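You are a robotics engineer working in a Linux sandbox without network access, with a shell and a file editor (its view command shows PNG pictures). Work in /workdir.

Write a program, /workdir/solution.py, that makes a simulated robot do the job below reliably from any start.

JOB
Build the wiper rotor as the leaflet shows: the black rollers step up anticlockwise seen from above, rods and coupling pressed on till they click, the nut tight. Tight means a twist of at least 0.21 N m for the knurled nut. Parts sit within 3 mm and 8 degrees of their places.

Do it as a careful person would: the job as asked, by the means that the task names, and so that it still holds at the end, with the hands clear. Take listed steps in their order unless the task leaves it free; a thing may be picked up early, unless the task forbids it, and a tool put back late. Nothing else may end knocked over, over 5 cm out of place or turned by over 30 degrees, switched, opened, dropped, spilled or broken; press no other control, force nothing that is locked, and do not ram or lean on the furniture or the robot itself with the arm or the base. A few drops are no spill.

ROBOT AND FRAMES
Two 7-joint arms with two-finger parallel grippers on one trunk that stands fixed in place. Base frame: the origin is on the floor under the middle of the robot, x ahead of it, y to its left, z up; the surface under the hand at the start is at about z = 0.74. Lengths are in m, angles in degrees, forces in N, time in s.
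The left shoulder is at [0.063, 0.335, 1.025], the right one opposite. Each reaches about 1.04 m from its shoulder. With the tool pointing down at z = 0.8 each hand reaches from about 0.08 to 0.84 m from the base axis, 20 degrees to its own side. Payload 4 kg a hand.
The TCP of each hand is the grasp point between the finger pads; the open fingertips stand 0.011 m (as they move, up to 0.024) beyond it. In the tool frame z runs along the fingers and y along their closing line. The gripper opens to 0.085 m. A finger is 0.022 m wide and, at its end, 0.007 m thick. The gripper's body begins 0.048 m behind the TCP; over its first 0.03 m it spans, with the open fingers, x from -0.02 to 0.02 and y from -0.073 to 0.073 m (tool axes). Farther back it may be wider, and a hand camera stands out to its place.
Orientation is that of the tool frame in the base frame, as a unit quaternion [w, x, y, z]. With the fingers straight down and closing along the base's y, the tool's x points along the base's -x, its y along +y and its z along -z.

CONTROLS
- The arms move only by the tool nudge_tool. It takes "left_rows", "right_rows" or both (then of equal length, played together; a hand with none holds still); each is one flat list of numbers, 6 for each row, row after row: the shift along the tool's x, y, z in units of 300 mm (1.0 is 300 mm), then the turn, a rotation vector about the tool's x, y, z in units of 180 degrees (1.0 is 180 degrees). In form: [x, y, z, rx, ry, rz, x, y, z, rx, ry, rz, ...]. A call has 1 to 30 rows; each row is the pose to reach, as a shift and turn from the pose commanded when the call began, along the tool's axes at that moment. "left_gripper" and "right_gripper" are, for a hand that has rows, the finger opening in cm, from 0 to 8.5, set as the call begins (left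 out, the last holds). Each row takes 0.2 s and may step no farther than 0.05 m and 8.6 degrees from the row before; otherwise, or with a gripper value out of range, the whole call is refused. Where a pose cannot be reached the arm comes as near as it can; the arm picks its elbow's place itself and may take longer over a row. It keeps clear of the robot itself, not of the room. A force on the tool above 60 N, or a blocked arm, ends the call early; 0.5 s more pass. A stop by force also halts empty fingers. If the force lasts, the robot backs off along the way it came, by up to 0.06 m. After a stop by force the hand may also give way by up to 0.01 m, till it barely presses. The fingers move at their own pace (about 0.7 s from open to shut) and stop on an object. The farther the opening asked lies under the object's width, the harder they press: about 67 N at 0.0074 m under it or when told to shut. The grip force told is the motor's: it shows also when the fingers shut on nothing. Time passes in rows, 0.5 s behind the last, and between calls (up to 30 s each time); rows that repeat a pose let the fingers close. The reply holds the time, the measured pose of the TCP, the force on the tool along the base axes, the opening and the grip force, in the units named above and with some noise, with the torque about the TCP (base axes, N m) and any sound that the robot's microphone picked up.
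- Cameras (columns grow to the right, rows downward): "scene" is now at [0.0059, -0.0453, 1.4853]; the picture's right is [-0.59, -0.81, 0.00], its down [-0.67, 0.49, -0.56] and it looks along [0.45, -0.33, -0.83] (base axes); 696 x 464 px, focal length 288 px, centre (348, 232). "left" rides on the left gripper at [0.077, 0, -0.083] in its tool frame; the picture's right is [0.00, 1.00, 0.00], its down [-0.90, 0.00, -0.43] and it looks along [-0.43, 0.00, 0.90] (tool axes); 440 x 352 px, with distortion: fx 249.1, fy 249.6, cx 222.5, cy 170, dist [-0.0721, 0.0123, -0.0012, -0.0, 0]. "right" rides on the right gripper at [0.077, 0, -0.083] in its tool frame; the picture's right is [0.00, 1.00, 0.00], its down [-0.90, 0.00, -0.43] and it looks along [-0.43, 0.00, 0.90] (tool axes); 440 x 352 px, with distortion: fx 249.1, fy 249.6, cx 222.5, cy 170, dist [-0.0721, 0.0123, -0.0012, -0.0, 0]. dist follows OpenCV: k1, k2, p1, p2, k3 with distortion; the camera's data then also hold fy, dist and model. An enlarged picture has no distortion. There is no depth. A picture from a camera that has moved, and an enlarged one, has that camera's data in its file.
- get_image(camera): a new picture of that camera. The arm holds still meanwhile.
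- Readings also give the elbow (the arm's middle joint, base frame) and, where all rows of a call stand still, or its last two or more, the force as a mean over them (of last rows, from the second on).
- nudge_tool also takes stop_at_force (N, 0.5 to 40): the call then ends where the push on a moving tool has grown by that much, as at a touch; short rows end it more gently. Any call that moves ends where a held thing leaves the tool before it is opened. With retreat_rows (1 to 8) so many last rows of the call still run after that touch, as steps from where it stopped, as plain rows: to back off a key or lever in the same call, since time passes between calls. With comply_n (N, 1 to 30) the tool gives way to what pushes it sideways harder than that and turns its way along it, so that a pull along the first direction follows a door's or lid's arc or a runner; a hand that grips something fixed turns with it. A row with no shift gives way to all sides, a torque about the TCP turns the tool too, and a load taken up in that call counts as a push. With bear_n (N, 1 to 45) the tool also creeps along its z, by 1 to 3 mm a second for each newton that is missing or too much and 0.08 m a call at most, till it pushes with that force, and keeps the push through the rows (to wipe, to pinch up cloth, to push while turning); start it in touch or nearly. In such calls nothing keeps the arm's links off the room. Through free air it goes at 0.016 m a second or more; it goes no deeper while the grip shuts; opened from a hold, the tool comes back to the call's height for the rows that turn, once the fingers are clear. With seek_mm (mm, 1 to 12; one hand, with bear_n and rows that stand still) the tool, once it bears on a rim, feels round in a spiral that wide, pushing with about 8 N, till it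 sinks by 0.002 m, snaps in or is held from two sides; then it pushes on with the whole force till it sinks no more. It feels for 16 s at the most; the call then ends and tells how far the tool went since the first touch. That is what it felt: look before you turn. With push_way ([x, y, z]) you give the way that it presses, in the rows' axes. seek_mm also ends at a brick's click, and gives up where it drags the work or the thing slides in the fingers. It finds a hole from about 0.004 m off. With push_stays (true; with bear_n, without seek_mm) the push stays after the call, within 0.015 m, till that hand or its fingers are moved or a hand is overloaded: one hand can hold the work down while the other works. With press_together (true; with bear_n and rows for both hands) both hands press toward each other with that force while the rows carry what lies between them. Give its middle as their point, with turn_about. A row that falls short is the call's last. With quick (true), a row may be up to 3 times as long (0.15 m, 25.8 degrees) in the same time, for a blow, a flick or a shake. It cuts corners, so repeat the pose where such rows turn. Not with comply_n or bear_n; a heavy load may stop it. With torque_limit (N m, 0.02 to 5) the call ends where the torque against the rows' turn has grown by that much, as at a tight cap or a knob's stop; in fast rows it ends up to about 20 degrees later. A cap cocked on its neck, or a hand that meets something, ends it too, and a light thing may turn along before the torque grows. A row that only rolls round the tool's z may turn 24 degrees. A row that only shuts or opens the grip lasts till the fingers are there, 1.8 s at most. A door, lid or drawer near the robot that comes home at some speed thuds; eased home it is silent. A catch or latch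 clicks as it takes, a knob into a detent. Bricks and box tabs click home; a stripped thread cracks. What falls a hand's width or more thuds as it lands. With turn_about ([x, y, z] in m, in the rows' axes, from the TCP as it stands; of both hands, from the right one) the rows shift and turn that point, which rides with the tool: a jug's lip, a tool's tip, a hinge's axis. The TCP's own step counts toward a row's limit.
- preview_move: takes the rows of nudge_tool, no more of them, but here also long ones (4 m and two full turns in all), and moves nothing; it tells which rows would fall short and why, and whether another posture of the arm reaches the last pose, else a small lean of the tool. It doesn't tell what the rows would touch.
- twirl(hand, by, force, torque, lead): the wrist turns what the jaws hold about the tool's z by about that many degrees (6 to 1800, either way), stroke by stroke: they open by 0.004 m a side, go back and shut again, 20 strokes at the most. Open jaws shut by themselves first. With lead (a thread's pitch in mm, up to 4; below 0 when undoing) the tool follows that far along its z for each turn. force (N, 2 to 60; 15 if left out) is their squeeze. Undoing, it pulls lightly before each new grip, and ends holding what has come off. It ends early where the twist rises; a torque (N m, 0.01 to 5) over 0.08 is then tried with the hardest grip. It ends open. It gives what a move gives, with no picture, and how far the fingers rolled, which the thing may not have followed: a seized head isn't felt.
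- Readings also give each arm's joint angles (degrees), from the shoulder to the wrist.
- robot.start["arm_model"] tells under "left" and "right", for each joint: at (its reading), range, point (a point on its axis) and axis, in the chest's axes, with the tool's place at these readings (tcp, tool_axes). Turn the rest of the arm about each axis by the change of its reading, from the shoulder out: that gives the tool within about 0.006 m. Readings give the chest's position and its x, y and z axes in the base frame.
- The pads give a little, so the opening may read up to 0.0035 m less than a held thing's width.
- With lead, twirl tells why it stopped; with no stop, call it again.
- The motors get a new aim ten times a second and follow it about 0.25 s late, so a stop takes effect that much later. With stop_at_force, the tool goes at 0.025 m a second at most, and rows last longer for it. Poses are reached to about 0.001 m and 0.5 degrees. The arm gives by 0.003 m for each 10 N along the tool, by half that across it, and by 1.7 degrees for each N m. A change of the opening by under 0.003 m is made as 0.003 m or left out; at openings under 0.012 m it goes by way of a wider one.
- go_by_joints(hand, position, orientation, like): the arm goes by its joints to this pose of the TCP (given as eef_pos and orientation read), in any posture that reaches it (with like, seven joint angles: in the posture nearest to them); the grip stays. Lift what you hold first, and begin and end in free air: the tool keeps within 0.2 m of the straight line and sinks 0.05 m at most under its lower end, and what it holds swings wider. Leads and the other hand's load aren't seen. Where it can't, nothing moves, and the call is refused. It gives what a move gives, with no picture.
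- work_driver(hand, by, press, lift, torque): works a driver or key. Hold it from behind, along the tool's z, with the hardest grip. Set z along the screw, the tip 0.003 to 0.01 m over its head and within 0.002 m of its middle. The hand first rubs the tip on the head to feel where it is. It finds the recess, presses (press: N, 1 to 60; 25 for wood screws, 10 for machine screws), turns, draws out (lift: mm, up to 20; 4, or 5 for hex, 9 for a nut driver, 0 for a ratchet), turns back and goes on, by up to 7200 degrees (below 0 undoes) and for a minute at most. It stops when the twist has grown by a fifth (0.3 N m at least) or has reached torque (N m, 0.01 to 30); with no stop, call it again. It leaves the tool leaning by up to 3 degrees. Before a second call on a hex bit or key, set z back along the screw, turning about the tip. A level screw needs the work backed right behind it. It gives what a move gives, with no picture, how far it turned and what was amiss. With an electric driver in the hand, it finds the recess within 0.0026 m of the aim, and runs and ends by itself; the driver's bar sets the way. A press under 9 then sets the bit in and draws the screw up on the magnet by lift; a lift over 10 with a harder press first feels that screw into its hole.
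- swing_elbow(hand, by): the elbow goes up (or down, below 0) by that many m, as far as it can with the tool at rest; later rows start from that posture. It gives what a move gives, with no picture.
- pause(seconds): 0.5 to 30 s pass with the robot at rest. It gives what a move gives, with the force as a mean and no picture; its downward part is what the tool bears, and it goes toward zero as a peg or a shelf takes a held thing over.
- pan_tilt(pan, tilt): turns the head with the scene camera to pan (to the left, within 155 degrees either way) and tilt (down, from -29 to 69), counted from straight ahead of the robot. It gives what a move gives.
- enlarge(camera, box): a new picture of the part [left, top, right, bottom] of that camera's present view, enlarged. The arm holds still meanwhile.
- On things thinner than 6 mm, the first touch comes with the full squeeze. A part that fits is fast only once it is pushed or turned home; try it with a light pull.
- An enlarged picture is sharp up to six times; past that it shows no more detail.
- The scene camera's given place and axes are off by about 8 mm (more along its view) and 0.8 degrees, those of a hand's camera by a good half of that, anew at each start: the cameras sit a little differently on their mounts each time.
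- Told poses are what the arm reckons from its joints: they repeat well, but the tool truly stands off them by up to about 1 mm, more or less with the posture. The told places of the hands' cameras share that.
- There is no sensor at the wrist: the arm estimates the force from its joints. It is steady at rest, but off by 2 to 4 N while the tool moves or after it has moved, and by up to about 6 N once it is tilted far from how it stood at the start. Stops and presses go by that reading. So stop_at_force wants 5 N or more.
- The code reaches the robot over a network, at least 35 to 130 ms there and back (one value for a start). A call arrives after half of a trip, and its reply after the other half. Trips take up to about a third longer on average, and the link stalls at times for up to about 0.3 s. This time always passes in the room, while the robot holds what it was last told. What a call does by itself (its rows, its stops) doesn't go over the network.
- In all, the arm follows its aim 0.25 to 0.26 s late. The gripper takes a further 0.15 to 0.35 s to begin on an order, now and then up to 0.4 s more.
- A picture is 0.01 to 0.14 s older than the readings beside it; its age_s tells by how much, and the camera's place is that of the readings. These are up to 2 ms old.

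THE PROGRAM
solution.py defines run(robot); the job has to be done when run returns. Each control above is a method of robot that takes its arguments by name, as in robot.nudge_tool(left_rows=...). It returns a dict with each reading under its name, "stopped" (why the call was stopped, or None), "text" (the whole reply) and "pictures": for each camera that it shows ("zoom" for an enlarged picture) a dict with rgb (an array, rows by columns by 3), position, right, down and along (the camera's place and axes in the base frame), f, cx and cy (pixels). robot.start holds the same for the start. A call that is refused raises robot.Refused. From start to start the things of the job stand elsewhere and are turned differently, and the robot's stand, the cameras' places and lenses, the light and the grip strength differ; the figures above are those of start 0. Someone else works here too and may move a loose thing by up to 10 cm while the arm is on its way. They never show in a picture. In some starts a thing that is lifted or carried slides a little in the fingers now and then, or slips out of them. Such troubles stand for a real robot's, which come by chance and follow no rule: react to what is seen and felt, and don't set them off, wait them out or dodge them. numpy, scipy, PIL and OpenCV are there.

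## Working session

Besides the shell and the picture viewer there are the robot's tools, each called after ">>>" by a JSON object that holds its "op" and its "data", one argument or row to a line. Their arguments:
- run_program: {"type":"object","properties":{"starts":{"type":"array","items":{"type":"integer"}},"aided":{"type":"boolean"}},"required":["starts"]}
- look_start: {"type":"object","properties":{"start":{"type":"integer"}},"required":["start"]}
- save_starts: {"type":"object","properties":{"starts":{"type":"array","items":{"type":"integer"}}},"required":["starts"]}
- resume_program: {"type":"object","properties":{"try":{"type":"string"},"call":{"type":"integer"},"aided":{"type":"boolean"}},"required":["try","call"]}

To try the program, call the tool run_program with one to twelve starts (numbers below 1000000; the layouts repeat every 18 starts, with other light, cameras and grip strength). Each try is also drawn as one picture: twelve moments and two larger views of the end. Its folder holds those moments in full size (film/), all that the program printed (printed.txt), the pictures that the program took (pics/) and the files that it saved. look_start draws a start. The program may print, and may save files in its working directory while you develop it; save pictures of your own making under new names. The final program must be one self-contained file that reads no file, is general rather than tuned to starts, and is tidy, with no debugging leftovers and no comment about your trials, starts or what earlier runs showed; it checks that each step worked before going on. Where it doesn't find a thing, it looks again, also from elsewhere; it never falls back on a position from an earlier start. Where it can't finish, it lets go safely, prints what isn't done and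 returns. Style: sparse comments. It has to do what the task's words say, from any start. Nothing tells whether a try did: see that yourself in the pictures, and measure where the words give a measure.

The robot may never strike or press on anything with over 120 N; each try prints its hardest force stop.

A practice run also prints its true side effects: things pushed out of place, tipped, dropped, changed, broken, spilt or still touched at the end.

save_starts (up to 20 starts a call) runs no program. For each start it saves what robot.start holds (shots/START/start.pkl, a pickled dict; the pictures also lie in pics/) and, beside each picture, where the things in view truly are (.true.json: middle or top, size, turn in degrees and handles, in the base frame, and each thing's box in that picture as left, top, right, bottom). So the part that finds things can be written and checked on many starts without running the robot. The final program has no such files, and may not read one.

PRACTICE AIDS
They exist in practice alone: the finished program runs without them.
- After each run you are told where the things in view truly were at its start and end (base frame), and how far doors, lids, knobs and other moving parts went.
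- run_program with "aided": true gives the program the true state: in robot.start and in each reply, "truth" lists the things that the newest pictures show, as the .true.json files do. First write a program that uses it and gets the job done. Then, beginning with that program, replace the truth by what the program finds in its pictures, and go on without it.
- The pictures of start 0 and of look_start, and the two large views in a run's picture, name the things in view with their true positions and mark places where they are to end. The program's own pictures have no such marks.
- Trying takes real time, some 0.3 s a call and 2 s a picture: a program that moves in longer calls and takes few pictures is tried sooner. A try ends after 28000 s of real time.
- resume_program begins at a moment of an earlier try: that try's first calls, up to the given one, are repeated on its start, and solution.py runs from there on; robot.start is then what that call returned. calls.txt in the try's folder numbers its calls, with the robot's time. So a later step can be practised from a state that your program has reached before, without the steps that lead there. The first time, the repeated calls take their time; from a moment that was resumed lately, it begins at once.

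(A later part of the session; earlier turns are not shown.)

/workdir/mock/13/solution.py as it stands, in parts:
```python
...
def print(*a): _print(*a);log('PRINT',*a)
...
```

>>> {"op": "run_program", "data": {
  "starts": [164,165,166,167,168,169,170,171,172,173,174,175]
}}

```text
start 164: the program ran to its end; ended at 951 s after 591 calls; force stops 0; side effects: none; picture: runs/048_start164/film.png
truly, at the start (base frame, m): rotor shaft middle [0.565, -0.095, 0.836], turned 12.0 degrees; thrust ring middle [0.391, -0.033, 0.744], turned 34.0 degrees; short roller middle [0.495, 0.098, 0.75], turned -29.0 degrees; long roller middle [0.547, 0.068, 0.758], turned 123.0 degrees; long roller middle [0.299, -0.385, 0.758], turned -51.0 degrees; thrust ring middle [0.641, 0.018, 0.744], turned 24.0 degrees; long roller middle [0.277, 0.014, 0.758], turned -105.0 degrees; short roller middle [0.375, 0.084, 0.75], turned -72.0 degrees; long roller middle [0.279, -0.054, 0.758], turned -1.0 degrees; thrust ring middle [0.311, 0.077, 0.744], turned -13.0 degrees; long roller middle [0.348, 0.159, 0.758], turned 2.0 degrees; long roller middle [0.296, -0.208, 0.758], turned 21.0 degrees; short roller middle [0.378, -0.372, 0.75], turned 13.0 degrees; top spider middle [0.401, -0.13, 0.75], turned 118.0 degrees; distributor dish middle [0.558, -0.223, 0.747], turned 10.0 degrees; guide rod middle [0.675, -0.185, 0.807], turned -90.0 degrees
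truly, at the end (base frame, m): rotor shaft middle [0.569, -0.094, 0.836], turned 8.0 degrees; thrust ring middle [0.528, -0.078, 0.765], turned -14.0 degrees; short roller middle [0.605, -0.067, 0.779], turned -64.0 degrees; long roller middle [0.529, -0.078, 0.787], turned 80.0 degrees; long roller middle [0.53, -0.078, 0.843], turned 77.0 degrees; thrust ring middle [0.604, -0.066, 0.765], turned -5.0 degrees; long roller middle [0.576, -0.138, 0.823], turned -92.0 degrees; short roller middle [0.529, -0.078, 0.815], turned -122.0 degrees; long roller middle [0.576, -0.139, 0.787], turned 34.0 degrees; long roller middle [0.605, -0.066, 0.843], turned -49.0 degrees; long roller middle [0.604, -0.066, 0.807], turned -13.0 degrees; short roller middle [0.576, -0.137, 0.851], turned 94.0 degrees; top spider middle [0.578, -0.087, 0.873], turned 128.0 degrees; distributor dish middle [0.57, -0.094, 0.89], turned -14.0 degrees; guide rod middle [0.604, -0.067, 0.812], turned -62.0 degrees; guide rod middle [0.529, -0.078, 0.812], turned 23.0 degrees
The nut took a twist of about 0.27 N m.
The rotor is built.

start 165: the program ran to its end; ended at 1213 s after 634 calls; force stops 0; side effects: none; picture: runs/048_start165/film.png
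truly, at the start (base frame, m): rotor shaft middle [0.485, -0.266, 0.836], turned 154.0 degrees; thrust ring middle [0.54, -0.122, 0.744], turned -164.0 degrees; short roller middle [0.476, 0.09, 0.75], turned -171.0 degrees; long roller middle [0.673, -0.004, 0.758], turned -68.0 degrees; long roller middle [0.583, 0.146, 0.758], turned -174.0 degrees; thrust ring middle [0.588, -0.08, 0.744], turned 138.0 degrees; long roller middle [0.586, -0.144, 0.758], turned -11.0 degrees; short roller middle [0.642, -0.075, 0.75], turned -60.0 degrees; long roller middle [0.615, 0.016, 0.758], turned 39.0 degrees; thrust ring middle [0.514, 0.003, 0.744], turned -16.0 degrees; long roller middle [0.533, 0.102, 0.758], turned -174.0 degrees; long roller middle [0.518, -0.049, 0.758], turned -147.0 degrees; short roller middle [0.716, -0.136, 0.75], turned -91.0 degrees; top spider middle [0.57, -0.437, 0.75], turned 9.0 degrees; distributor dish middle [0.442, -0.13, 0.747], turned 136.0 degrees; guide rod middle [0.725, -0.185, 0.807], turned -90.0 degrees
truly, at the end (base frame, m): rotor shaft middle [0.458, -0.223, 0.836], turned 135.0 degrees; thrust ring middle [0.488, -0.192, 0.765], turned 70.0 degrees; short roller middle [0.468, -0.266, 0.851], turned 57.0 degrees; long roller middle [0.468, -0.265, 0.823], turned -14.0 degrees; long roller middle [0.416, -0.211, 0.843], turned 145.0 degrees; thrust ring middle [0.415, -0.212, 0.765], turned 105.0 degrees; long roller middle [0.416, -0.211, 0.787], turned -25.0 degrees; short roller middle [0.489, -0.191, 0.779], turned 15.0 degrees; long roller middle [0.488, -0.192, 0.807], turned -89.0 degrees; thrust ring middle [0.469, -0.266, 0.765], turned -152.0 degrees; long roller middle [0.489, -0.192, 0.843], turned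 160.0 degrees; long roller middle [0.468, -0.266, 0.787], turned 91.0 degrees; short roller middle [0.416, -0.211, 0.815], turned -159.0 degrees; top spider middle [0.447, -0.22, 0.873], turned -106.0 degrees; distributor dish middle [0.457, -0.223, 0.89], turned 44.0 degrees; guide rod middle [0.415, -0.212, 0.812], turned -70.0 degrees
calibrating the camera: the rotor is not where it was
top spider: the top spider has left the fingers
The nut took a twist of about 0.62 N m.
The rotor is built.

start 166: the program ran to its end; ended at 991 s after 593 calls; force stops 0; side effects: none; picture: runs/048_start166/film.png
truly, at the start (base frame, m): rotor shaft middle [0.557, -0.215, 0.836], turned 82.0 degrees; thrust ring middle [0.71, -0.047, 0.744], turned -133.0 degrees; short roller middle [0.652, -0.089, 0.75], turned 135.0 degrees; long roller middle [0.432, 0.013, 0.758], turned -45.0 degrees; long roller middle [0.557, 0.045, 0.758], turned -7.0 degrees; thrust ring middle [0.424, -0.087, 0.744], turned -139.0 degrees; long roller middle [0.721, 0.006, 0.758], turned 150.0 degrees; short roller middle [0.579, -0.016, 0.75], turned 19.0 degrees; long roller middle [0.519, -0.008, 0.758], turned 6.0 degrees; thrust ring middle [0.657, 0.045, 0.744], turned 89.0 degrees; long roller middle [0.638, -0.023, 0.758], turned -134.0 degrees; long roller middle [0.341, 0.002, 0.758], turned 12.0 degrees; short roller middle [0.608, 0.069, 0.75], turned 7.0 degrees; top spider middle [0.38, -0.266, 0.75], turned 178.0 degrees; distributor dish middle [0.407, -0.371, 0.747], turned -64.0 degrees; guide rod middle [0.725, -0.235, 0.807], turned -90.0 degrees
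truly, at the end (base frame, m): rotor shaft middle [0.559, -0.215, 0.836], turned 66.0 degrees; thrust ring middle [0.523, -0.241, 0.765], turned -172.0 degrees; short roller middle [0.555, -0.171, 0.779], turned 116.0 degrees; long roller middle [0.599, -0.234, 0.823], turned -112.0 degrees; long roller middle [0.554, -0.172, 0.807], turned -84.0 degrees; thrust ring middle [0.554, -0.171, 0.765], turned 78.0 degrees; long roller middle [0.554, -0.172, 0.843], turned 75.0 degrees; short roller middle [0.524, -0.241, 0.815], turned 36.0 degrees; long roller middle [0.522, -0.241, 0.787], turned 30.0 degrees; thrust ring middle [0.598, -0.234, 0.765], turned -93.0 degrees; long roller middle [0.598, -0.234, 0.787], turned 180.0 degrees; long roller middle [0.524, -0.241, 0.843], turned -4.0 degrees; short roller middle [0.599, -0.234, 0.851], turned -62.0 degrees; top spider middle [0.558, -0.205, 0.873], turned -175.0 degrees; distributor dish middle [0.559, -0.216, 0.89], turned -70.0 degrees; guide rod middle [0.554, -0.171, 0.812], turned -15.0 degrees
The nut took a twist of about 0.40 N m.
The rotor is built.

start 167: the program ran to its end; ended at 987 s after 602 calls; force stops 0; side effects: none; picture: runs/048_start167/film.png
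truly, at the start (base frame, m): rotor shaft middle [0.48, -0.132, 0.836], turned -88.0 degrees; thrust ring middle [0.619, -0.134, 0.744], turned -175.0 degrees; short roller middle [0.456, 0.198, 0.75], turned 2.0 degrees; long roller middle [0.472, 0.114, 0.758], turned -100.0 degrees; long roller middle [0.437, 0.006, 0.758], turned -98.0 degrees; thrust ring middle [0.303, -0.116, 0.744], turned -100.0 degrees; long roller middle [0.325, -0.008, 0.758], turned -154.0 degrees; short roller middle [0.275, 0.04, 0.75], turned -90.0 degrees; long roller middle [0.319, 0.155, 0.758], turned -161.0 degrees; thrust ring middle [0.33, 0.05, 0.744], turned -168.0 degrees; long roller middle [0.355, -0.1, 0.758], turned -139.0 degrees; long roller middle [0.204, 0.08, 0.758], turned -32.0 degrees; short roller middle [0.592, -0.062, 0.75], turned -128.0 degrees; top spider middle [0.436, -0.39, 0.75], turned 111.0 degrees; distributor dish middle [0.496, -0.271, 0.747], turned 37.0 degrees; guide rod middle [0.625, -0.185, 0.807], turned -90.0 degrees
truly, at the end (base frame, m): rotor shaft middle [0.482, -0.13, 0.836], turned -98.0 degrees; thrust ring middle [0.509, -0.095, 0.765], turned 119.0 degrees; short roller middle [0.499, -0.17, 0.851], turned 28.0 degrees; long roller middle [0.498, -0.17, 0.823], turned -58.0 degrees; long roller middle [0.498, -0.172, 0.787], turned -52.0 degrees; thrust ring middle [0.438, -0.124, 0.765], turned -117.0 degrees; long roller middle [0.508, -0.095, 0.807], turned 177.0 degrees; short roller middle [0.439, -0.125, 0.815], turned -141.0 degrees; long roller middle [0.509, -0.094, 0.843], turned 155.0 degrees; thrust ring middle [0.498, -0.171, 0.765], turned -145.0 degrees; long roller middle [0.439, -0.123, 0.787], turned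 -170.0 degrees; long roller middle [0.439, -0.123, 0.843], turned -155.0 degrees; short roller middle [0.509, -0.094, 0.779], turned -152.0 degrees; top spider middle [0.488, -0.121, 0.873], turned 141.0 degrees; distributor dish middle [0.482, -0.13, 0.89], turned 13.0 degrees; guide rod middle [0.509, -0.095, 0.812], turned -49.0 degrees
The nut took a twist of about 0.32 N m.
The rotor is built.

start 168: the program ran to its end; ended at 992 s after 598 calls; force stops 0; side effects: none; picture: runs/048_start168/film.png
truly, at the start (base frame, m): rotor shaft middle [0.526, -0.009, 0.836], turned 68.0 degrees; thrust ring middle [0.559, -0.154, 0.744], turned 1.0 degrees; short roller middle [0.339, -0.279, 0.75], turned 140.0 degrees; long roller middle [0.387, -0.116, 0.758], turned 29.0 degrees; long roller middle [0.439, -0.15, 0.758], turned 41.0 degrees; thrust ring middle [0.72, 0.061, 0.744], turned 31.0 degrees; long roller middle [0.665, 0.056, 0.758], turned -49.0 degrees; short roller middle [0.64, -0.063, 0.75], turned 120.0 degrees; long roller middle [0.336, 0.135, 0.758], turned -68.0 degrees; thrust ring middle [0.347, 0.072, 0.744], turned -179.0 degrees; long roller middle [0.705, -0.067, 0.758], turned -79.0 degrees; long roller middle [0.612, -0.153, 0.758], turned -113.0 degrees; short roller middle [0.531, -0.256, 0.75], turned 78.0 degrees; top spider middle [0.578, -0.409, 0.75], turned -179.0 degrees; distributor dish middle [0.407, -0.393, 0.747], turned -75.0 degrees; guide rod middle [0.725, -0.185, 0.807], turned -90.0 degrees
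truly, at the end (base frame, m): rotor shaft middle [0.528, -0.008, 0.836], turned 60.0 degrees; thrust ring middle [0.528, 0.036, 0.765], turned -56.0 degrees; short roller middle [0.567, -0.03, 0.851], turned 95.0 degrees; long roller middle [0.565, -0.03, 0.823], turned 129.0 degrees; long roller middle [0.567, -0.031, 0.787], turned -53.0 degrees; thrust ring middle [0.566, -0.03, 0.765], turned 179.0 degrees; long roller middle [0.489, -0.029, 0.787], turned -32.0 degrees; short roller middle [0.529, 0.036, 0.779], turned -45.0 degrees; long roller middle [0.49, -0.029, 0.843], turned -98.0 degrees; thrust ring middle [0.489, -0.029, 0.765], turned -170.0 degrees; long roller middle [0.529, 0.036, 0.843], turned -144.0 degrees; long roller middle [0.527, 0.037, 0.807], turned 176.0 degrees; short roller middle [0.489, -0.029, 0.815], turned 132.0 degrees; top spider middle [0.528, 0.004, 0.873], turned 179.0 degrees; distributor dish middle [0.528, -0.007, 0.89], turned -36.0 degrees; guide rod middle [0.528, 0.036, 0.812], turned -20.0 degrees
The nut took a twist of about 0.28 N m.
The rotor is built.

start 169: the program ran to its end; ended at 997 s after 606 calls; force stops 0; side effects: none; picture: runs/048_start169/film.png
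truly, at the start (base frame, m): rotor shaft middle [0.54, -0.05, 0.836], turned 90.0 degrees; thrust ring middle [0.625, -0.156, 0.744], turned -26.0 degrees; short roller middle [0.301, -0.154, 0.75], turned -31.0 degrees; long roller middle [0.406, 0.049, 0.758], turned -37.0 degrees; long roller middle [0.587, -0.261, 0.758], turned -140.0 degrees; thrust ring middle [0.361, 0.108, 0.744], turned -9.0 degrees; long roller middle [0.552, 0.047, 0.758], turned -13.0 degrees; short roller middle [0.251, 0.06, 0.75], turned 70.0 degrees; long roller middle [0.428, -0.078, 0.758], turned -122.0 degrees; thrust ring middle [0.654, -0.02, 0.744], turned -109.0 degrees; long roller middle [0.626, 0.07, 0.758], turned 32.0 degrees; long roller middle [0.501, 0.05, 0.758], turned 45.0 degrees; short roller middle [0.543, -0.365, 0.75], turned 158.0 degrees; top spider middle [0.292, -0.022, 0.75], turned 0.0 degrees; distributor dish middle [0.491, -0.166, 0.747], turned -67.0 degrees; guide rod middle [0.675, -0.185, 0.807], turned -90.0 degrees
truly, at the end (base frame, m): rotor shaft middle [0.541, -0.049, 0.836], turned 88.0 degrees; short roller middle [0.586, -0.05, 0.779], turned -109.0 degrees; long roller middle [0.586, -0.05, 0.843], turned -50.0 degrees; long roller middle [0.521, -0.01, 0.843], turned -177.0 degrees; thrust ring middle [0.518, -0.086, 0.765], turned -49.0 degrees; long roller middle [0.519, -0.01, 0.787], turned -61.0 degrees; short roller middle [0.521, -0.01, 0.815], turned -23.0 degrees; long roller middle [0.586, -0.05, 0.807], turned -174.0 degrees; thrust ring middle [0.585, -0.051, 0.765], turned -153.0 degrees; long roller middle [0.518, -0.086, 0.823], turned 30.0 degrees; long roller middle [0.518, -0.087, 0.787], turned 17.0 degrees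; short roller middle [0.518, -0.086, 0.851], turned -163.0 degrees; top spider middle [0.535, -0.058, 0.873], turned -33.0 degrees; distributor dish middle [0.541, -0.049, 0.89], turned -25.0 degrees; guide rod middle [0.585, -0.051, 0.812], turned -102.0 degrees; guide rod middle [0.52, -0.01, 0.812], turned -2.0 degrees
The nut took a twist of about 0.28 N m.
The rotor is built.

start 170: the program ran to its end; ended at 1105 s after 628 calls; force stops 0; side effects: none; picture: runs/048_start170/film.png
truly, at the start (base frame, m): rotor shaft middle [0.682, -0.119, 0.836], turned 175.0 degrees; thrust ring middle [0.588, 0.126, 0.744], turned 124.0 degrees; short roller middle [0.467, 0.087, 0.75], turned 154.0 degrees; long roller middle [0.726, 0.09, 0.758], turned 109.0 degrees; long roller middle [0.393, -0.387, 0.758], turned -126.0 degrees; thrust ring middle [0.514, 0.08, 0.744], turned -23.0 degrees; long roller middle [0.783, -0.063, 0.758], turned -130.0 degrees; short roller middle [0.375, -0.155, 0.75], turned -106.0 degrees; long roller middle [0.674, 0.158, 0.758], turned -4.0 degrees; thrust ring middle [0.474, 0.14, 0.744], turned -22.0 degrees; long roller middle [0.476, 0.0, 0.758], turned 64.0 degrees; long roller middle [0.664, -0.014, 0.758], turned 42.0 degrees; short roller middle [0.573, -0.119, 0.75], turned 107.0 degrees; top spider middle [0.479, -0.29, 0.75], turned -86.0 degrees; distributor dish middle [0.497, -0.13, 0.747], turned -5.0 degrees; guide rod middle [0.775, -0.185, 0.807], turned -90.0 degrees
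truly, at the end (base frame, m): rotor shaft middle [0.685, -0.118, 0.836], turned 170.0 degrees; thrust ring middle [0.644, -0.132, 0.765], turned 124.0 degrees; short roller middle [0.644, -0.133, 0.815], turned 150.0 degrees; long roller middle [0.693, -0.075, 0.807], turned 18.0 degrees; long roller middle [0.644, -0.134, 0.843], turned -98.0 degrees; thrust ring middle [0.693, -0.075, 0.765], turned -126.0 degrees; long roller middle [0.72, -0.146, 0.787], turned -9.0 degrees; short roller middle [0.72, -0.147, 0.851], turned 100.0 degrees; long roller middle [0.692, -0.075, 0.843], turned -104.0 degrees; thrust ring middle [0.719, -0.147, 0.765], turned 32.0 degrees; long roller middle [0.72, -0.147, 0.823], turned -15.0 degrees; long roller middle [0.644, -0.133, 0.787], turned 21.0 degrees; short roller middle [0.693, -0.074, 0.779], turned 141.0 degrees; top spider middle [0.675, -0.122, 0.873], turned -71.0 degrees; distributor dish middle [0.685, -0.118, 0.89], turned -10.0 degrees; guide rod middle [0.693, -0.075, 0.812], turned -151.0 degrees
guide rod C: the guide rod has left the fingers
The nut took a twist of about 0.33 N m.
The rotor is built.

start 171: the program ran to its end; ended at 1041 s after 617 calls; force stops 0; side effects: none; picture: runs/048_start171/film.png
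truly, at the start (base frame, m): rotor shaft middle [0.606, -0.13, 0.836], turned 164.0 degrees; thrust ring middle [0.477, -0.037, 0.744], turned 111.0 degrees; short roller middle [0.414, -0.277, 0.75], turned -168.0 degrees; long roller middle [0.513, 0.023, 0.758], turned -36.0 degrees; long roller middle [0.352, -0.095, 0.758], turned -115.0 degrees; thrust ring middle [0.631, -0.31, 0.744], turned 45.0 degrees; long roller middle [0.305, -0.174, 0.758], turned -172.0 degrees; short roller middle [0.607, 0.0, 0.75], turned 50.0 degrees; long roller middle [0.477, -0.157, 0.758], turned -152.0 degrees; thrust ring middle [0.429, -0.122, 0.744], turned -146.0 degrees; long roller middle [0.311, 0.049, 0.758], turned 27.0 degrees; long roller middle [0.578, 0.076, 0.758], turned 56.0 degrees; short roller middle [0.408, 0.014, 0.75], turned 63.0 degrees; top spider middle [0.316, -0.305, 0.75], turned 112.0 degrees; distributor dish middle [0.452, -0.466, 0.747], turned 32.0 degrees; guide rod middle [0.675, -0.285, 0.807], turned -90.0 degrees
truly, at the end (base frame, m): rotor shaft middle [0.607, -0.128, 0.836], turned 145.0 degrees; thrust ring middle [0.633, -0.092, 0.765], turned -35.0 degrees; short roller middle [0.564, -0.125, 0.815], turned -163.0 degrees; long roller middle [0.632, -0.093, 0.807], turned -165.0 degrees; long roller middle [0.626, -0.168, 0.823], turned -65.0 degrees; thrust ring middle [0.625, -0.169, 0.765], turned -28.0 degrees; long roller middle [0.632, -0.093, 0.843], turned 174.0 degrees; short roller middle [0.633, -0.093, 0.779], turned -15.0 degrees; long roller middle [0.564, -0.125, 0.787], turned 168.0 degrees; thrust ring middle [0.564, -0.125, 0.765], turned 173.0 degrees; long roller middle [0.564, -0.125, 0.843], turned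 -33.0 degrees; long roller middle [0.627, -0.168, 0.787], turned -80.0 degrees; short roller middle [0.626, -0.169, 0.851], turned -46.0 degrees; top spider middle [0.614, -0.12, 0.873], turned 144.0 degrees; distributor dish middle [0.607, -0.129, 0.89], turned 81.0 degrees; guide rod middle [0.633, -0.092, 0.812], turned -41.0 degrees
white roller in layer 1 of rod C: the white roller is not where it was
The nut took a twist of about 0.26 N m.
The rotor is built.

start 172: the program ran to its end; ended at 1365 s after 703 calls; force stops 0; side effects: none; picture: runs/048_start172/film.png
truly, at the start (base frame, m): rotor shaft middle [0.571, -0.098, 0.836], turned -81.0 degrees; thrust ring middle [0.724, -0.054, 0.744], turned 150.0 degrees; short roller middle [0.317, 0.127, 0.75], turned -96.0 degrees; long roller middle [0.595, 0.175, 0.758], turned 33.0 degrees; long roller middle [0.363, -0.175, 0.758], turned -11.0 degrees; thrust ring middle [0.61, 0.117, 0.744], turned 33.0 degrees; long roller middle [0.548, 0.064, 0.758], turned 147.0 degrees; short roller middle [0.337, 0.044, 0.75], turned -66.0 degrees; long roller middle [0.386, -0.055, 0.758], turned -131.0 degrees; thrust ring middle [0.519, 0.112, 0.744], turned 20.0 degrees; long roller middle [0.357, -0.227, 0.758], turned 34.0 degrees; long roller middle [0.487, -0.204, 0.758], turned -147.0 degrees; short roller middle [0.495, 0.044, 0.75], turned 92.0 degrees; top spider middle [0.496, -0.306, 0.75], turned -107.0 degrees; distributor dish middle [0.655, -0.319, 0.747], turned -99.0 degrees; guide rod middle [0.725, -0.185, 0.807], turned -90.0 degrees
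truly, at the end (base frame, m): rotor shaft middle [0.576, -0.097, 0.836], turned -85.0 degrees; thrust ring middle [0.594, -0.058, 0.765], turned 70.0 degrees; short roller middle [0.601, -0.134, 0.851], turned 55.0 degrees; long roller middle [0.533, -0.101, 0.843], turned 3.0 degrees; long roller middle [0.6, -0.134, 0.823], turned 54.0 degrees; thrust ring middle [0.601, -0.133, 0.765], turned 62.0 degrees; long roller middle [0.601, -0.134, 0.787], turned -155.0 degrees; short roller middle [0.532, -0.101, 0.815], turned -97.0 degrees; long roller middle [0.595, -0.058, 0.807], turned 169.0 degrees; thrust ring middle [0.531, -0.101, 0.765], turned -21.0 degrees; long roller middle [0.595, -0.057, 0.843], turned 39.0 degrees; long roller middle [0.533, -0.102, 0.787], turned -147.0 degrees; short roller middle [0.595, -0.057, 0.779], turned 177.0 degrees; top spider middle [0.565, -0.098, 0.873], turned -86.0 degrees; distributor dish middle [0.576, -0.098, 0.89], turned -48.0 degrees; guide rod middle [0.594, -0.058, 0.812], turned -40.0 degrees
black roller in layer 3 of rod C: the move was cut short
distributor dish: the move was cut short
The nut took a twist of about 0.29 N m.
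The rotor is built.

start 173: the program ran to its end; ended at 984 s after 590 calls; force stops 0; side effects: none; picture: runs/048_start173/film.png
truly, at the start (base frame, m): rotor shaft middle [0.516, -0.183, 0.836], turned 161.0 degrees; thrust ring middle [0.513, 0.058, 0.744], turned 112.0 degrees; short roller middle [0.213, -0.048, 0.75], turned -122.0 degrees; long roller middle [0.393, -0.075, 0.758], turned 96.0 degrees; long roller middle [0.382, 0.006, 0.758], turned 68.0 degrees; thrust ring middle [0.594, -0.05, 0.744], turned 62.0 degrees; long roller middle [0.321, -0.148, 0.758], turned 86.0 degrees; short roller middle [0.284, 0.045, 0.75], turned -42.0 degrees; long roller middle [0.522, -0.013, 0.758], turned -59.0 degrees; thrust ring middle [0.269, -0.224, 0.744], turned 114.0 degrees; long roller middle [0.443, 0.036, 0.758], turned -45.0 degrees; long roller middle [0.332, -0.036, 0.758], turned -97.0 degrees; short roller middle [0.392, -0.149, 0.75], turned -160.0 degrees; top spider middle [0.407, -0.433, 0.75], turned 159.0 degrees; distributor dish middle [0.272, -0.411, 0.747], turned 11.0 degrees; guide rod middle [0.625, -0.185, 0.807], turned -90.0 degrees
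truly, at the end (base frame, m): rotor shaft middle [0.519, -0.182, 0.836], turned 151.0 degrees; thrust ring middle [0.475, -0.183, 0.765], turned 106.0 degrees; short roller middle [0.542, -0.22, 0.851], turned 124.0 degrees; long roller middle [0.476, -0.183, 0.787], turned 77.0 degrees; long roller middle [0.541, -0.144, 0.843], turned 50.0 degrees; thrust ring middle [0.54, -0.144, 0.765], turned -41.0 degrees; long roller middle [0.54, -0.144, 0.807], turned 70.0 degrees; short roller middle [0.476, -0.183, 0.815], turned -79.0 degrees; long roller middle [0.542, -0.219, 0.787], turned -156.0 degrees; thrust ring middle [0.541, -0.22, 0.765], turned 20.0 degrees; long roller middle [0.542, -0.219, 0.823], turned 16.0 degrees; long roller middle [0.476, -0.183, 0.843], turned -136.0 degrees; short roller middle [0.541, -0.143, 0.779], turned -163.0 degrees; top spider middle [0.524, -0.192, 0.873], turned 31.0 degrees; distributor dish middle [0.519, -0.182, 0.89], turned 6.0 degrees; guide rod middle [0.54, -0.144, 0.812], turned -44.0 degrees
The nut took a twist of about 0.28 N m.
The rotor is built.

start 174: the program ran to its end; ended at 1067 s after 616 calls; force stops 0; side effects: none; picture: runs/048_start174/film.png
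truly, at the start (base frame, m): rotor shaft middle [0.55, -0.142, 0.836], turned 89.0 degrees; thrust ring middle [0.364, 0.008, 0.744], turned 159.0 degrees; short roller middle [0.52, -0.289, 0.75], turned -38.0 degrees; long roller middle [0.377, -0.222, 0.758], turned 162.0 degrees; long roller middle [0.361, -0.057, 0.758], turned 152.0 degrees; thrust ring middle [0.664, -0.114, 0.744], turned -46.0 degrees; long roller middle [0.434, -0.213, 0.758], turned 72.0 degrees; short roller middle [0.317, -0.115, 0.75], turned 154.0 degrees; long roller middle [0.563, 0.019, 0.758], turned 146.0 degrees; thrust ring middle [0.565, -0.355, 0.744], turned -105.0 degrees; long roller middle [0.284, -0.164, 0.758], turned -163.0 degrees; long roller middle [0.467, -0.31, 0.758], turned 49.0 degrees; short roller middle [0.294, -0.262, 0.75], turned -41.0 degrees; top spider middle [0.387, -0.514, 0.75], turned 10.0 degrees; distributor dish middle [0.625, -0.466, 0.747], turned 100.0 degrees; guide rod middle [0.675, -0.285, 0.807], turned -90.0 degrees
truly, at the end (base frame, m): rotor shaft middle [0.553, -0.142, 0.836], turned 78.0 degrees; thrust ring middle [0.524, -0.175, 0.765], turned 123.0 degrees; short roller middle [0.596, -0.15, 0.779], turned -84.0 degrees; long roller middle [0.524, -0.174, 0.823], turned 170.0 degrees; long roller middle [0.597, -0.15, 0.843], turned 130.0 degrees; thrust ring middle [0.596, -0.151, 0.765], turned 116.0 degrees; long roller middle [0.538, -0.101, 0.787], turned 23.0 degrees; short roller middle [0.54, -0.101, 0.815], turned 66.0 degrees; long roller middle [0.523, -0.175, 0.787], turned 139.0 degrees; thrust ring middle [0.539, -0.1, 0.765], turned -151.0 degrees; long roller middle [0.539, -0.101, 0.843], turned -88.0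 degrees; long roller middle [0.597, -0.15, 0.807], turned 63.0 degrees; short roller middle [0.525, -0.175, 0.851], turned -147.0 degrees; top spider middle [0.564, -0.144, 0.873], turned 78.0 degrees; distributor dish middle [0.553, -0.141, 0.89], turned 119.0 degrees; guide rod middle [0.596, -0.151, 0.812], turned -101.0 degrees
distributor dish: the distributor dish is not where it was
The nut took a twist of about 0.26 N m.
The rotor is built.

start 175: the program ran to its end; ended at 1195 s after 652 calls; force stops 0; side effects: none; picture: runs/048_start175/film.png
truly, at the start (base frame, m): rotor shaft middle [0.517, -0.153, 0.836], turned -105.0 degrees; thrust ring middle [0.632, -0.177, 0.744], turned -83.0 degrees; short roller middle [0.384, -0.105, 0.75], turned 91.0 degrees; long roller middle [0.743, 0.039, 0.758], turned 31.0 degrees; long roller middle [0.514, -0.03, 0.758], turned -37.0 degrees; thrust ring middle [0.553, -0.312, 0.744], turned 16.0 degrees; long roller middle [0.621, -0.032, 0.758], turned -32.0 degrees; short roller middle [0.529, 0.03, 0.75], turned 164.0 degrees; long roller middle [0.391, -0.024, 0.758], turned 177.0 degrees; thrust ring middle [0.348, -0.241, 0.744], turned -36.0 degrees; long roller middle [0.629, -0.086, 0.758], turned 164.0 degrees; long roller middle [0.392, -0.156, 0.758], turned 111.0 degrees; short roller middle [0.679, -0.142, 0.75], turned -51.0 degrees; top spider middle [0.438, -0.307, 0.75], turned -97.0 degrees; distributor dish middle [0.403, -0.484, 0.747], turned -76.0 degrees; guide rod middle [0.725, -0.285, 0.807], turned -90.0 degrees
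truly, at the end (base frame, m): rotor shaft middle [0.553, -0.108, 0.836], turned -112.0 degrees; thrust ring middle [0.587, -0.08, 0.765], turned -108.0 degrees; short roller middle [0.56, -0.15, 0.851], turned 133.0 degrees; long roller middle [0.513, -0.091, 0.843], turned 4.0 degrees; long roller middle [0.56, -0.151, 0.787], turned -87.0 degrees; thrust ring middle [0.512, -0.091, 0.765], turned 14.0 degrees; long roller middle [0.588, -0.081, 0.807], turned -81.0 degrees; short roller middle [0.513, -0.091, 0.815], turned 123.0 degrees; long roller middle [0.588, -0.08, 0.843], turned 145.0 degrees; thrust ring middle [0.559, -0.151, 0.765], turned 24.0 degrees; long roller middle [0.512, -0.09, 0.787], turned 7.0 degrees; long roller middle [0.56, -0.151, 0.823], turned 133.0 degrees; short roller middle [0.587, -0.081, 0.779], turned -76.0 degrees; top spider middle [0.543, -0.103, 0.873], turned -113.0 degrees; distributor dish middle [0.553, -0.108, 0.89], turned -60.0 degrees; guide rod middle [0.588, -0.081, 0.812], turned -52.0 degrees
calibrating the camera: the rotor is not where it was
guide rod B: the move was cut short
The nut took a twist of about 0.27 N m.
The rotor is built.
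```

```bash
cd /workdir; cp solution.py solution_048.py; ls runs/048_start164 runs/048_start164/film; python -c "
from PIL import Image
print(Image.open('runs/048_start164/film.png').size)
import glob
for f in sorted(glob.glob('runs/048_start164/film/*')): 
    try: print(f, Image.open(f).size)
    except Exception as e: print(f)
"; tail -5 runs/048_start164/calls.txt | cut -c1-250; for d in runs/048_*; do echo $d $(grep -c snap $d/calls.txt); done
```

```text
runs/048_start164:
calls.txt
film
film.png
pics
printed.txt
solution.py

runs/048_start164/film:
00_0s.png
01_46s.png
02_94s.png
03_118s.png
04_168s.png
05_234s.png
06_325s.png
07_448s.png
08_618s.png
09_725s.png
10_853s.png
11_951s.png
(1280, 1000)
runs/048_start164/film/00_0s.png (640, 400)
runs/048_start164/film/01_46s.png (640, 400)
runs/048_start164/film/02_94s.png (640, 400)
runs/048_start164/film/03_118s.png (640, 400)
runs/048_start164/film/04_168s.png (640, 400)
runs/048_start164/film/05_234s.png (640, 400)
runs/048_start164/film/06_325s.png (640, 400)
runs/048_start164/film/07_448s.png (640, 400)
runs/048_start164/film/08_618s.png (640, 400)
runs/048_start164/film/09_725s.png (640, 400)
runs/048_start164/film/10_853s.png (640, 400)
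runs/048_start164/film/11_951s.png (640, 400)
587 946.8 s nudge_tool
588 947.0 s enlarge
589 948.2 s nudge_tool
590 949.6 s nudge_tool
591 950.9 s go_by_joints
runs/048_start164 0
runs/048_start165 0
runs/048_start166 0
runs/048_start167 0
runs/048_start168 0
runs/048_start169 0
runs/048_start170 0
runs/048_start171 0
runs/048_start172 0
runs/048_start173 0
runs/048_start174 0
runs/048_start175 0
```

View /workdir/runs/048_start165/film.png

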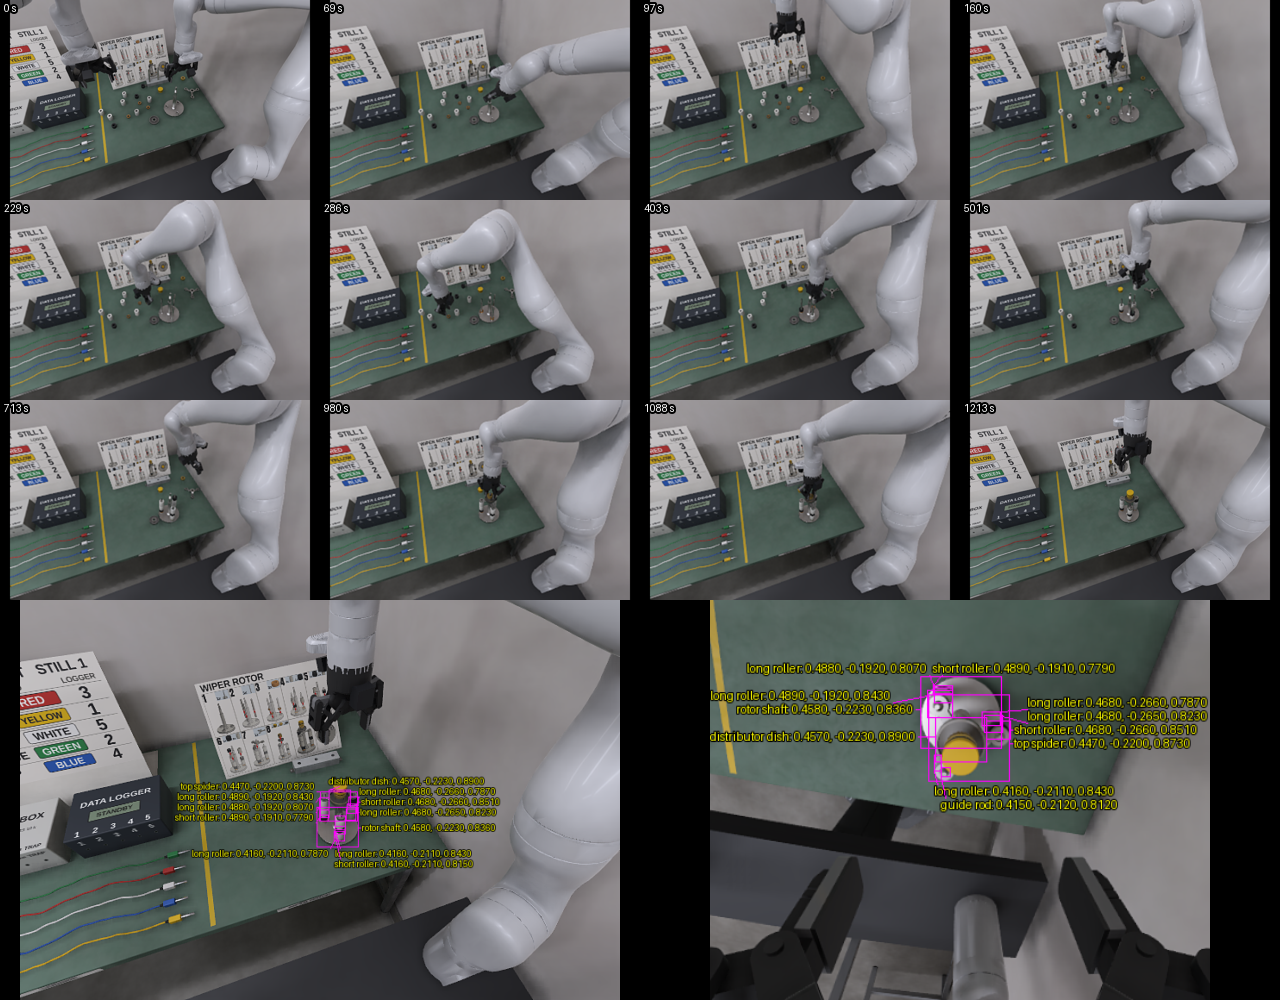

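```bash
cd /workdir && python - <<'E'
from PIL import Image, ImageDraw
import glob, os, math
tiles=[]; zo=[]
for s in range(164,176):
    d=f'runs/048_start{s}'
    f=sorted(glob.glob(d+'/film/*.png'))[-1]
    im=Image.open(f).convert('RGB').crop((200,40,520,340)); ImageDraw.Draw(im).text((4,4),str(s),fill='yellow'); tiles.append(im)
    p=sorted(glob.glob(d+'/pics/*.png'), key=lambda x:int(os.path.basename(x).split('_')[0]))
    if p:
        im=Image.open(p[-1]).convert('RGB').resize((320,256)); ImageDraw.Draw(im).text((4,4),str(s)+' '+os.path.basename(p[-1]),fill='yellow'); zo.append(im)
    print(s,len(p),os.path.basename(p[-1]) if p else None)
for name,ts in (('end048.png',tiles),('zoom048.png',zo)):
    w,h=ts[0].size; M=Image.new('RGB',(4*w,3*h))
    for i,t in enumerate(ts): M.paste(t,(i%4*w,i//4*h))
    M.save(name)
# shaft, then black rollers at z 779, 815, 851 (from the run's report)
T={164:[(569,-94),(605,-67),(529,-78),(576,-137)],165:[(458,-223),(489,-191),(416,-211),(468,-266)],
166:[(559,-215),(555,-171),(524,-241),(599,-234)],167:[(482,-130),(509,-94),(439,-125),(499,-170)],
168:[(528,-8),(529,36),(489,-29),(567,-30)],169:[(541,-49),(586,-50),(521,-10),(518,-86)],
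170:[(685,-118),(693,-74),(644,-133),(720,-147)],171:[(607,-128),(633,-93),(564,-125),(626,-169)],
172:[(576,-97),(595,-57),(532,-101),(601,-134)],173:[(519,-182),(541,-143),(476,-183),(542,-220)],
174:[(553,-142),(596,-150),(540,-101),(525,-175)],175:[(553,-108),(587,-81),(513,-91),(560,-150)]}
for s,(c,*r) in T.items():
    a=[math.degrees(math.atan2(y-c[1],x-c[0])) for x,y in r]
    print(s,'steps',[round((b-a_)%360) for a_,b in zip(a,a[1:])],'radii',[round(math.hypot(x-c[0],y-c[1]),1) for x,y in r])
E
```

```text
164 147 642_zoom.png
165 178 683_zoom.png
166 146 643_zoom.png
167 150 650_zoom.png
168 146 649_zoom.png
169 150 656_zoom.png
170 166 674_zoom.png
171 159 667_zoom.png
172 194 759_zoom.png
173 145 639_zoom.png
174 156 667_zoom.png
175 179 698_zoom.png
164 steps [121, 121] radii [45.0, 43.1, 43.6]
165 steps [118, 119] radii [44.6, 43.7, 44.1]
166 steps [121, 118] radii [44.2, 43.6, 44.3]
167 steps [120, 120] radii [45.0, 43.3, 43.5]
168 steps [120, 122] radii [44.0, 44.3, 44.8]
169 steps [118, 121] radii [45.0, 43.8, 43.6]
170 steps [120, 120] radii [44.7, 43.7, 45.5]
171 steps [123, 119] radii [43.6, 43.1, 45.2]
172 steps [121, 119] radii [44.3, 44.2, 44.7]
173 steps [121, 120] radii [44.8, 43.0, 44.4]
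174 steps [118, 122] radii [43.7, 43.0, 43.3]
175 steps [119, 122] radii [43.4, 43.5, 42.6]
```

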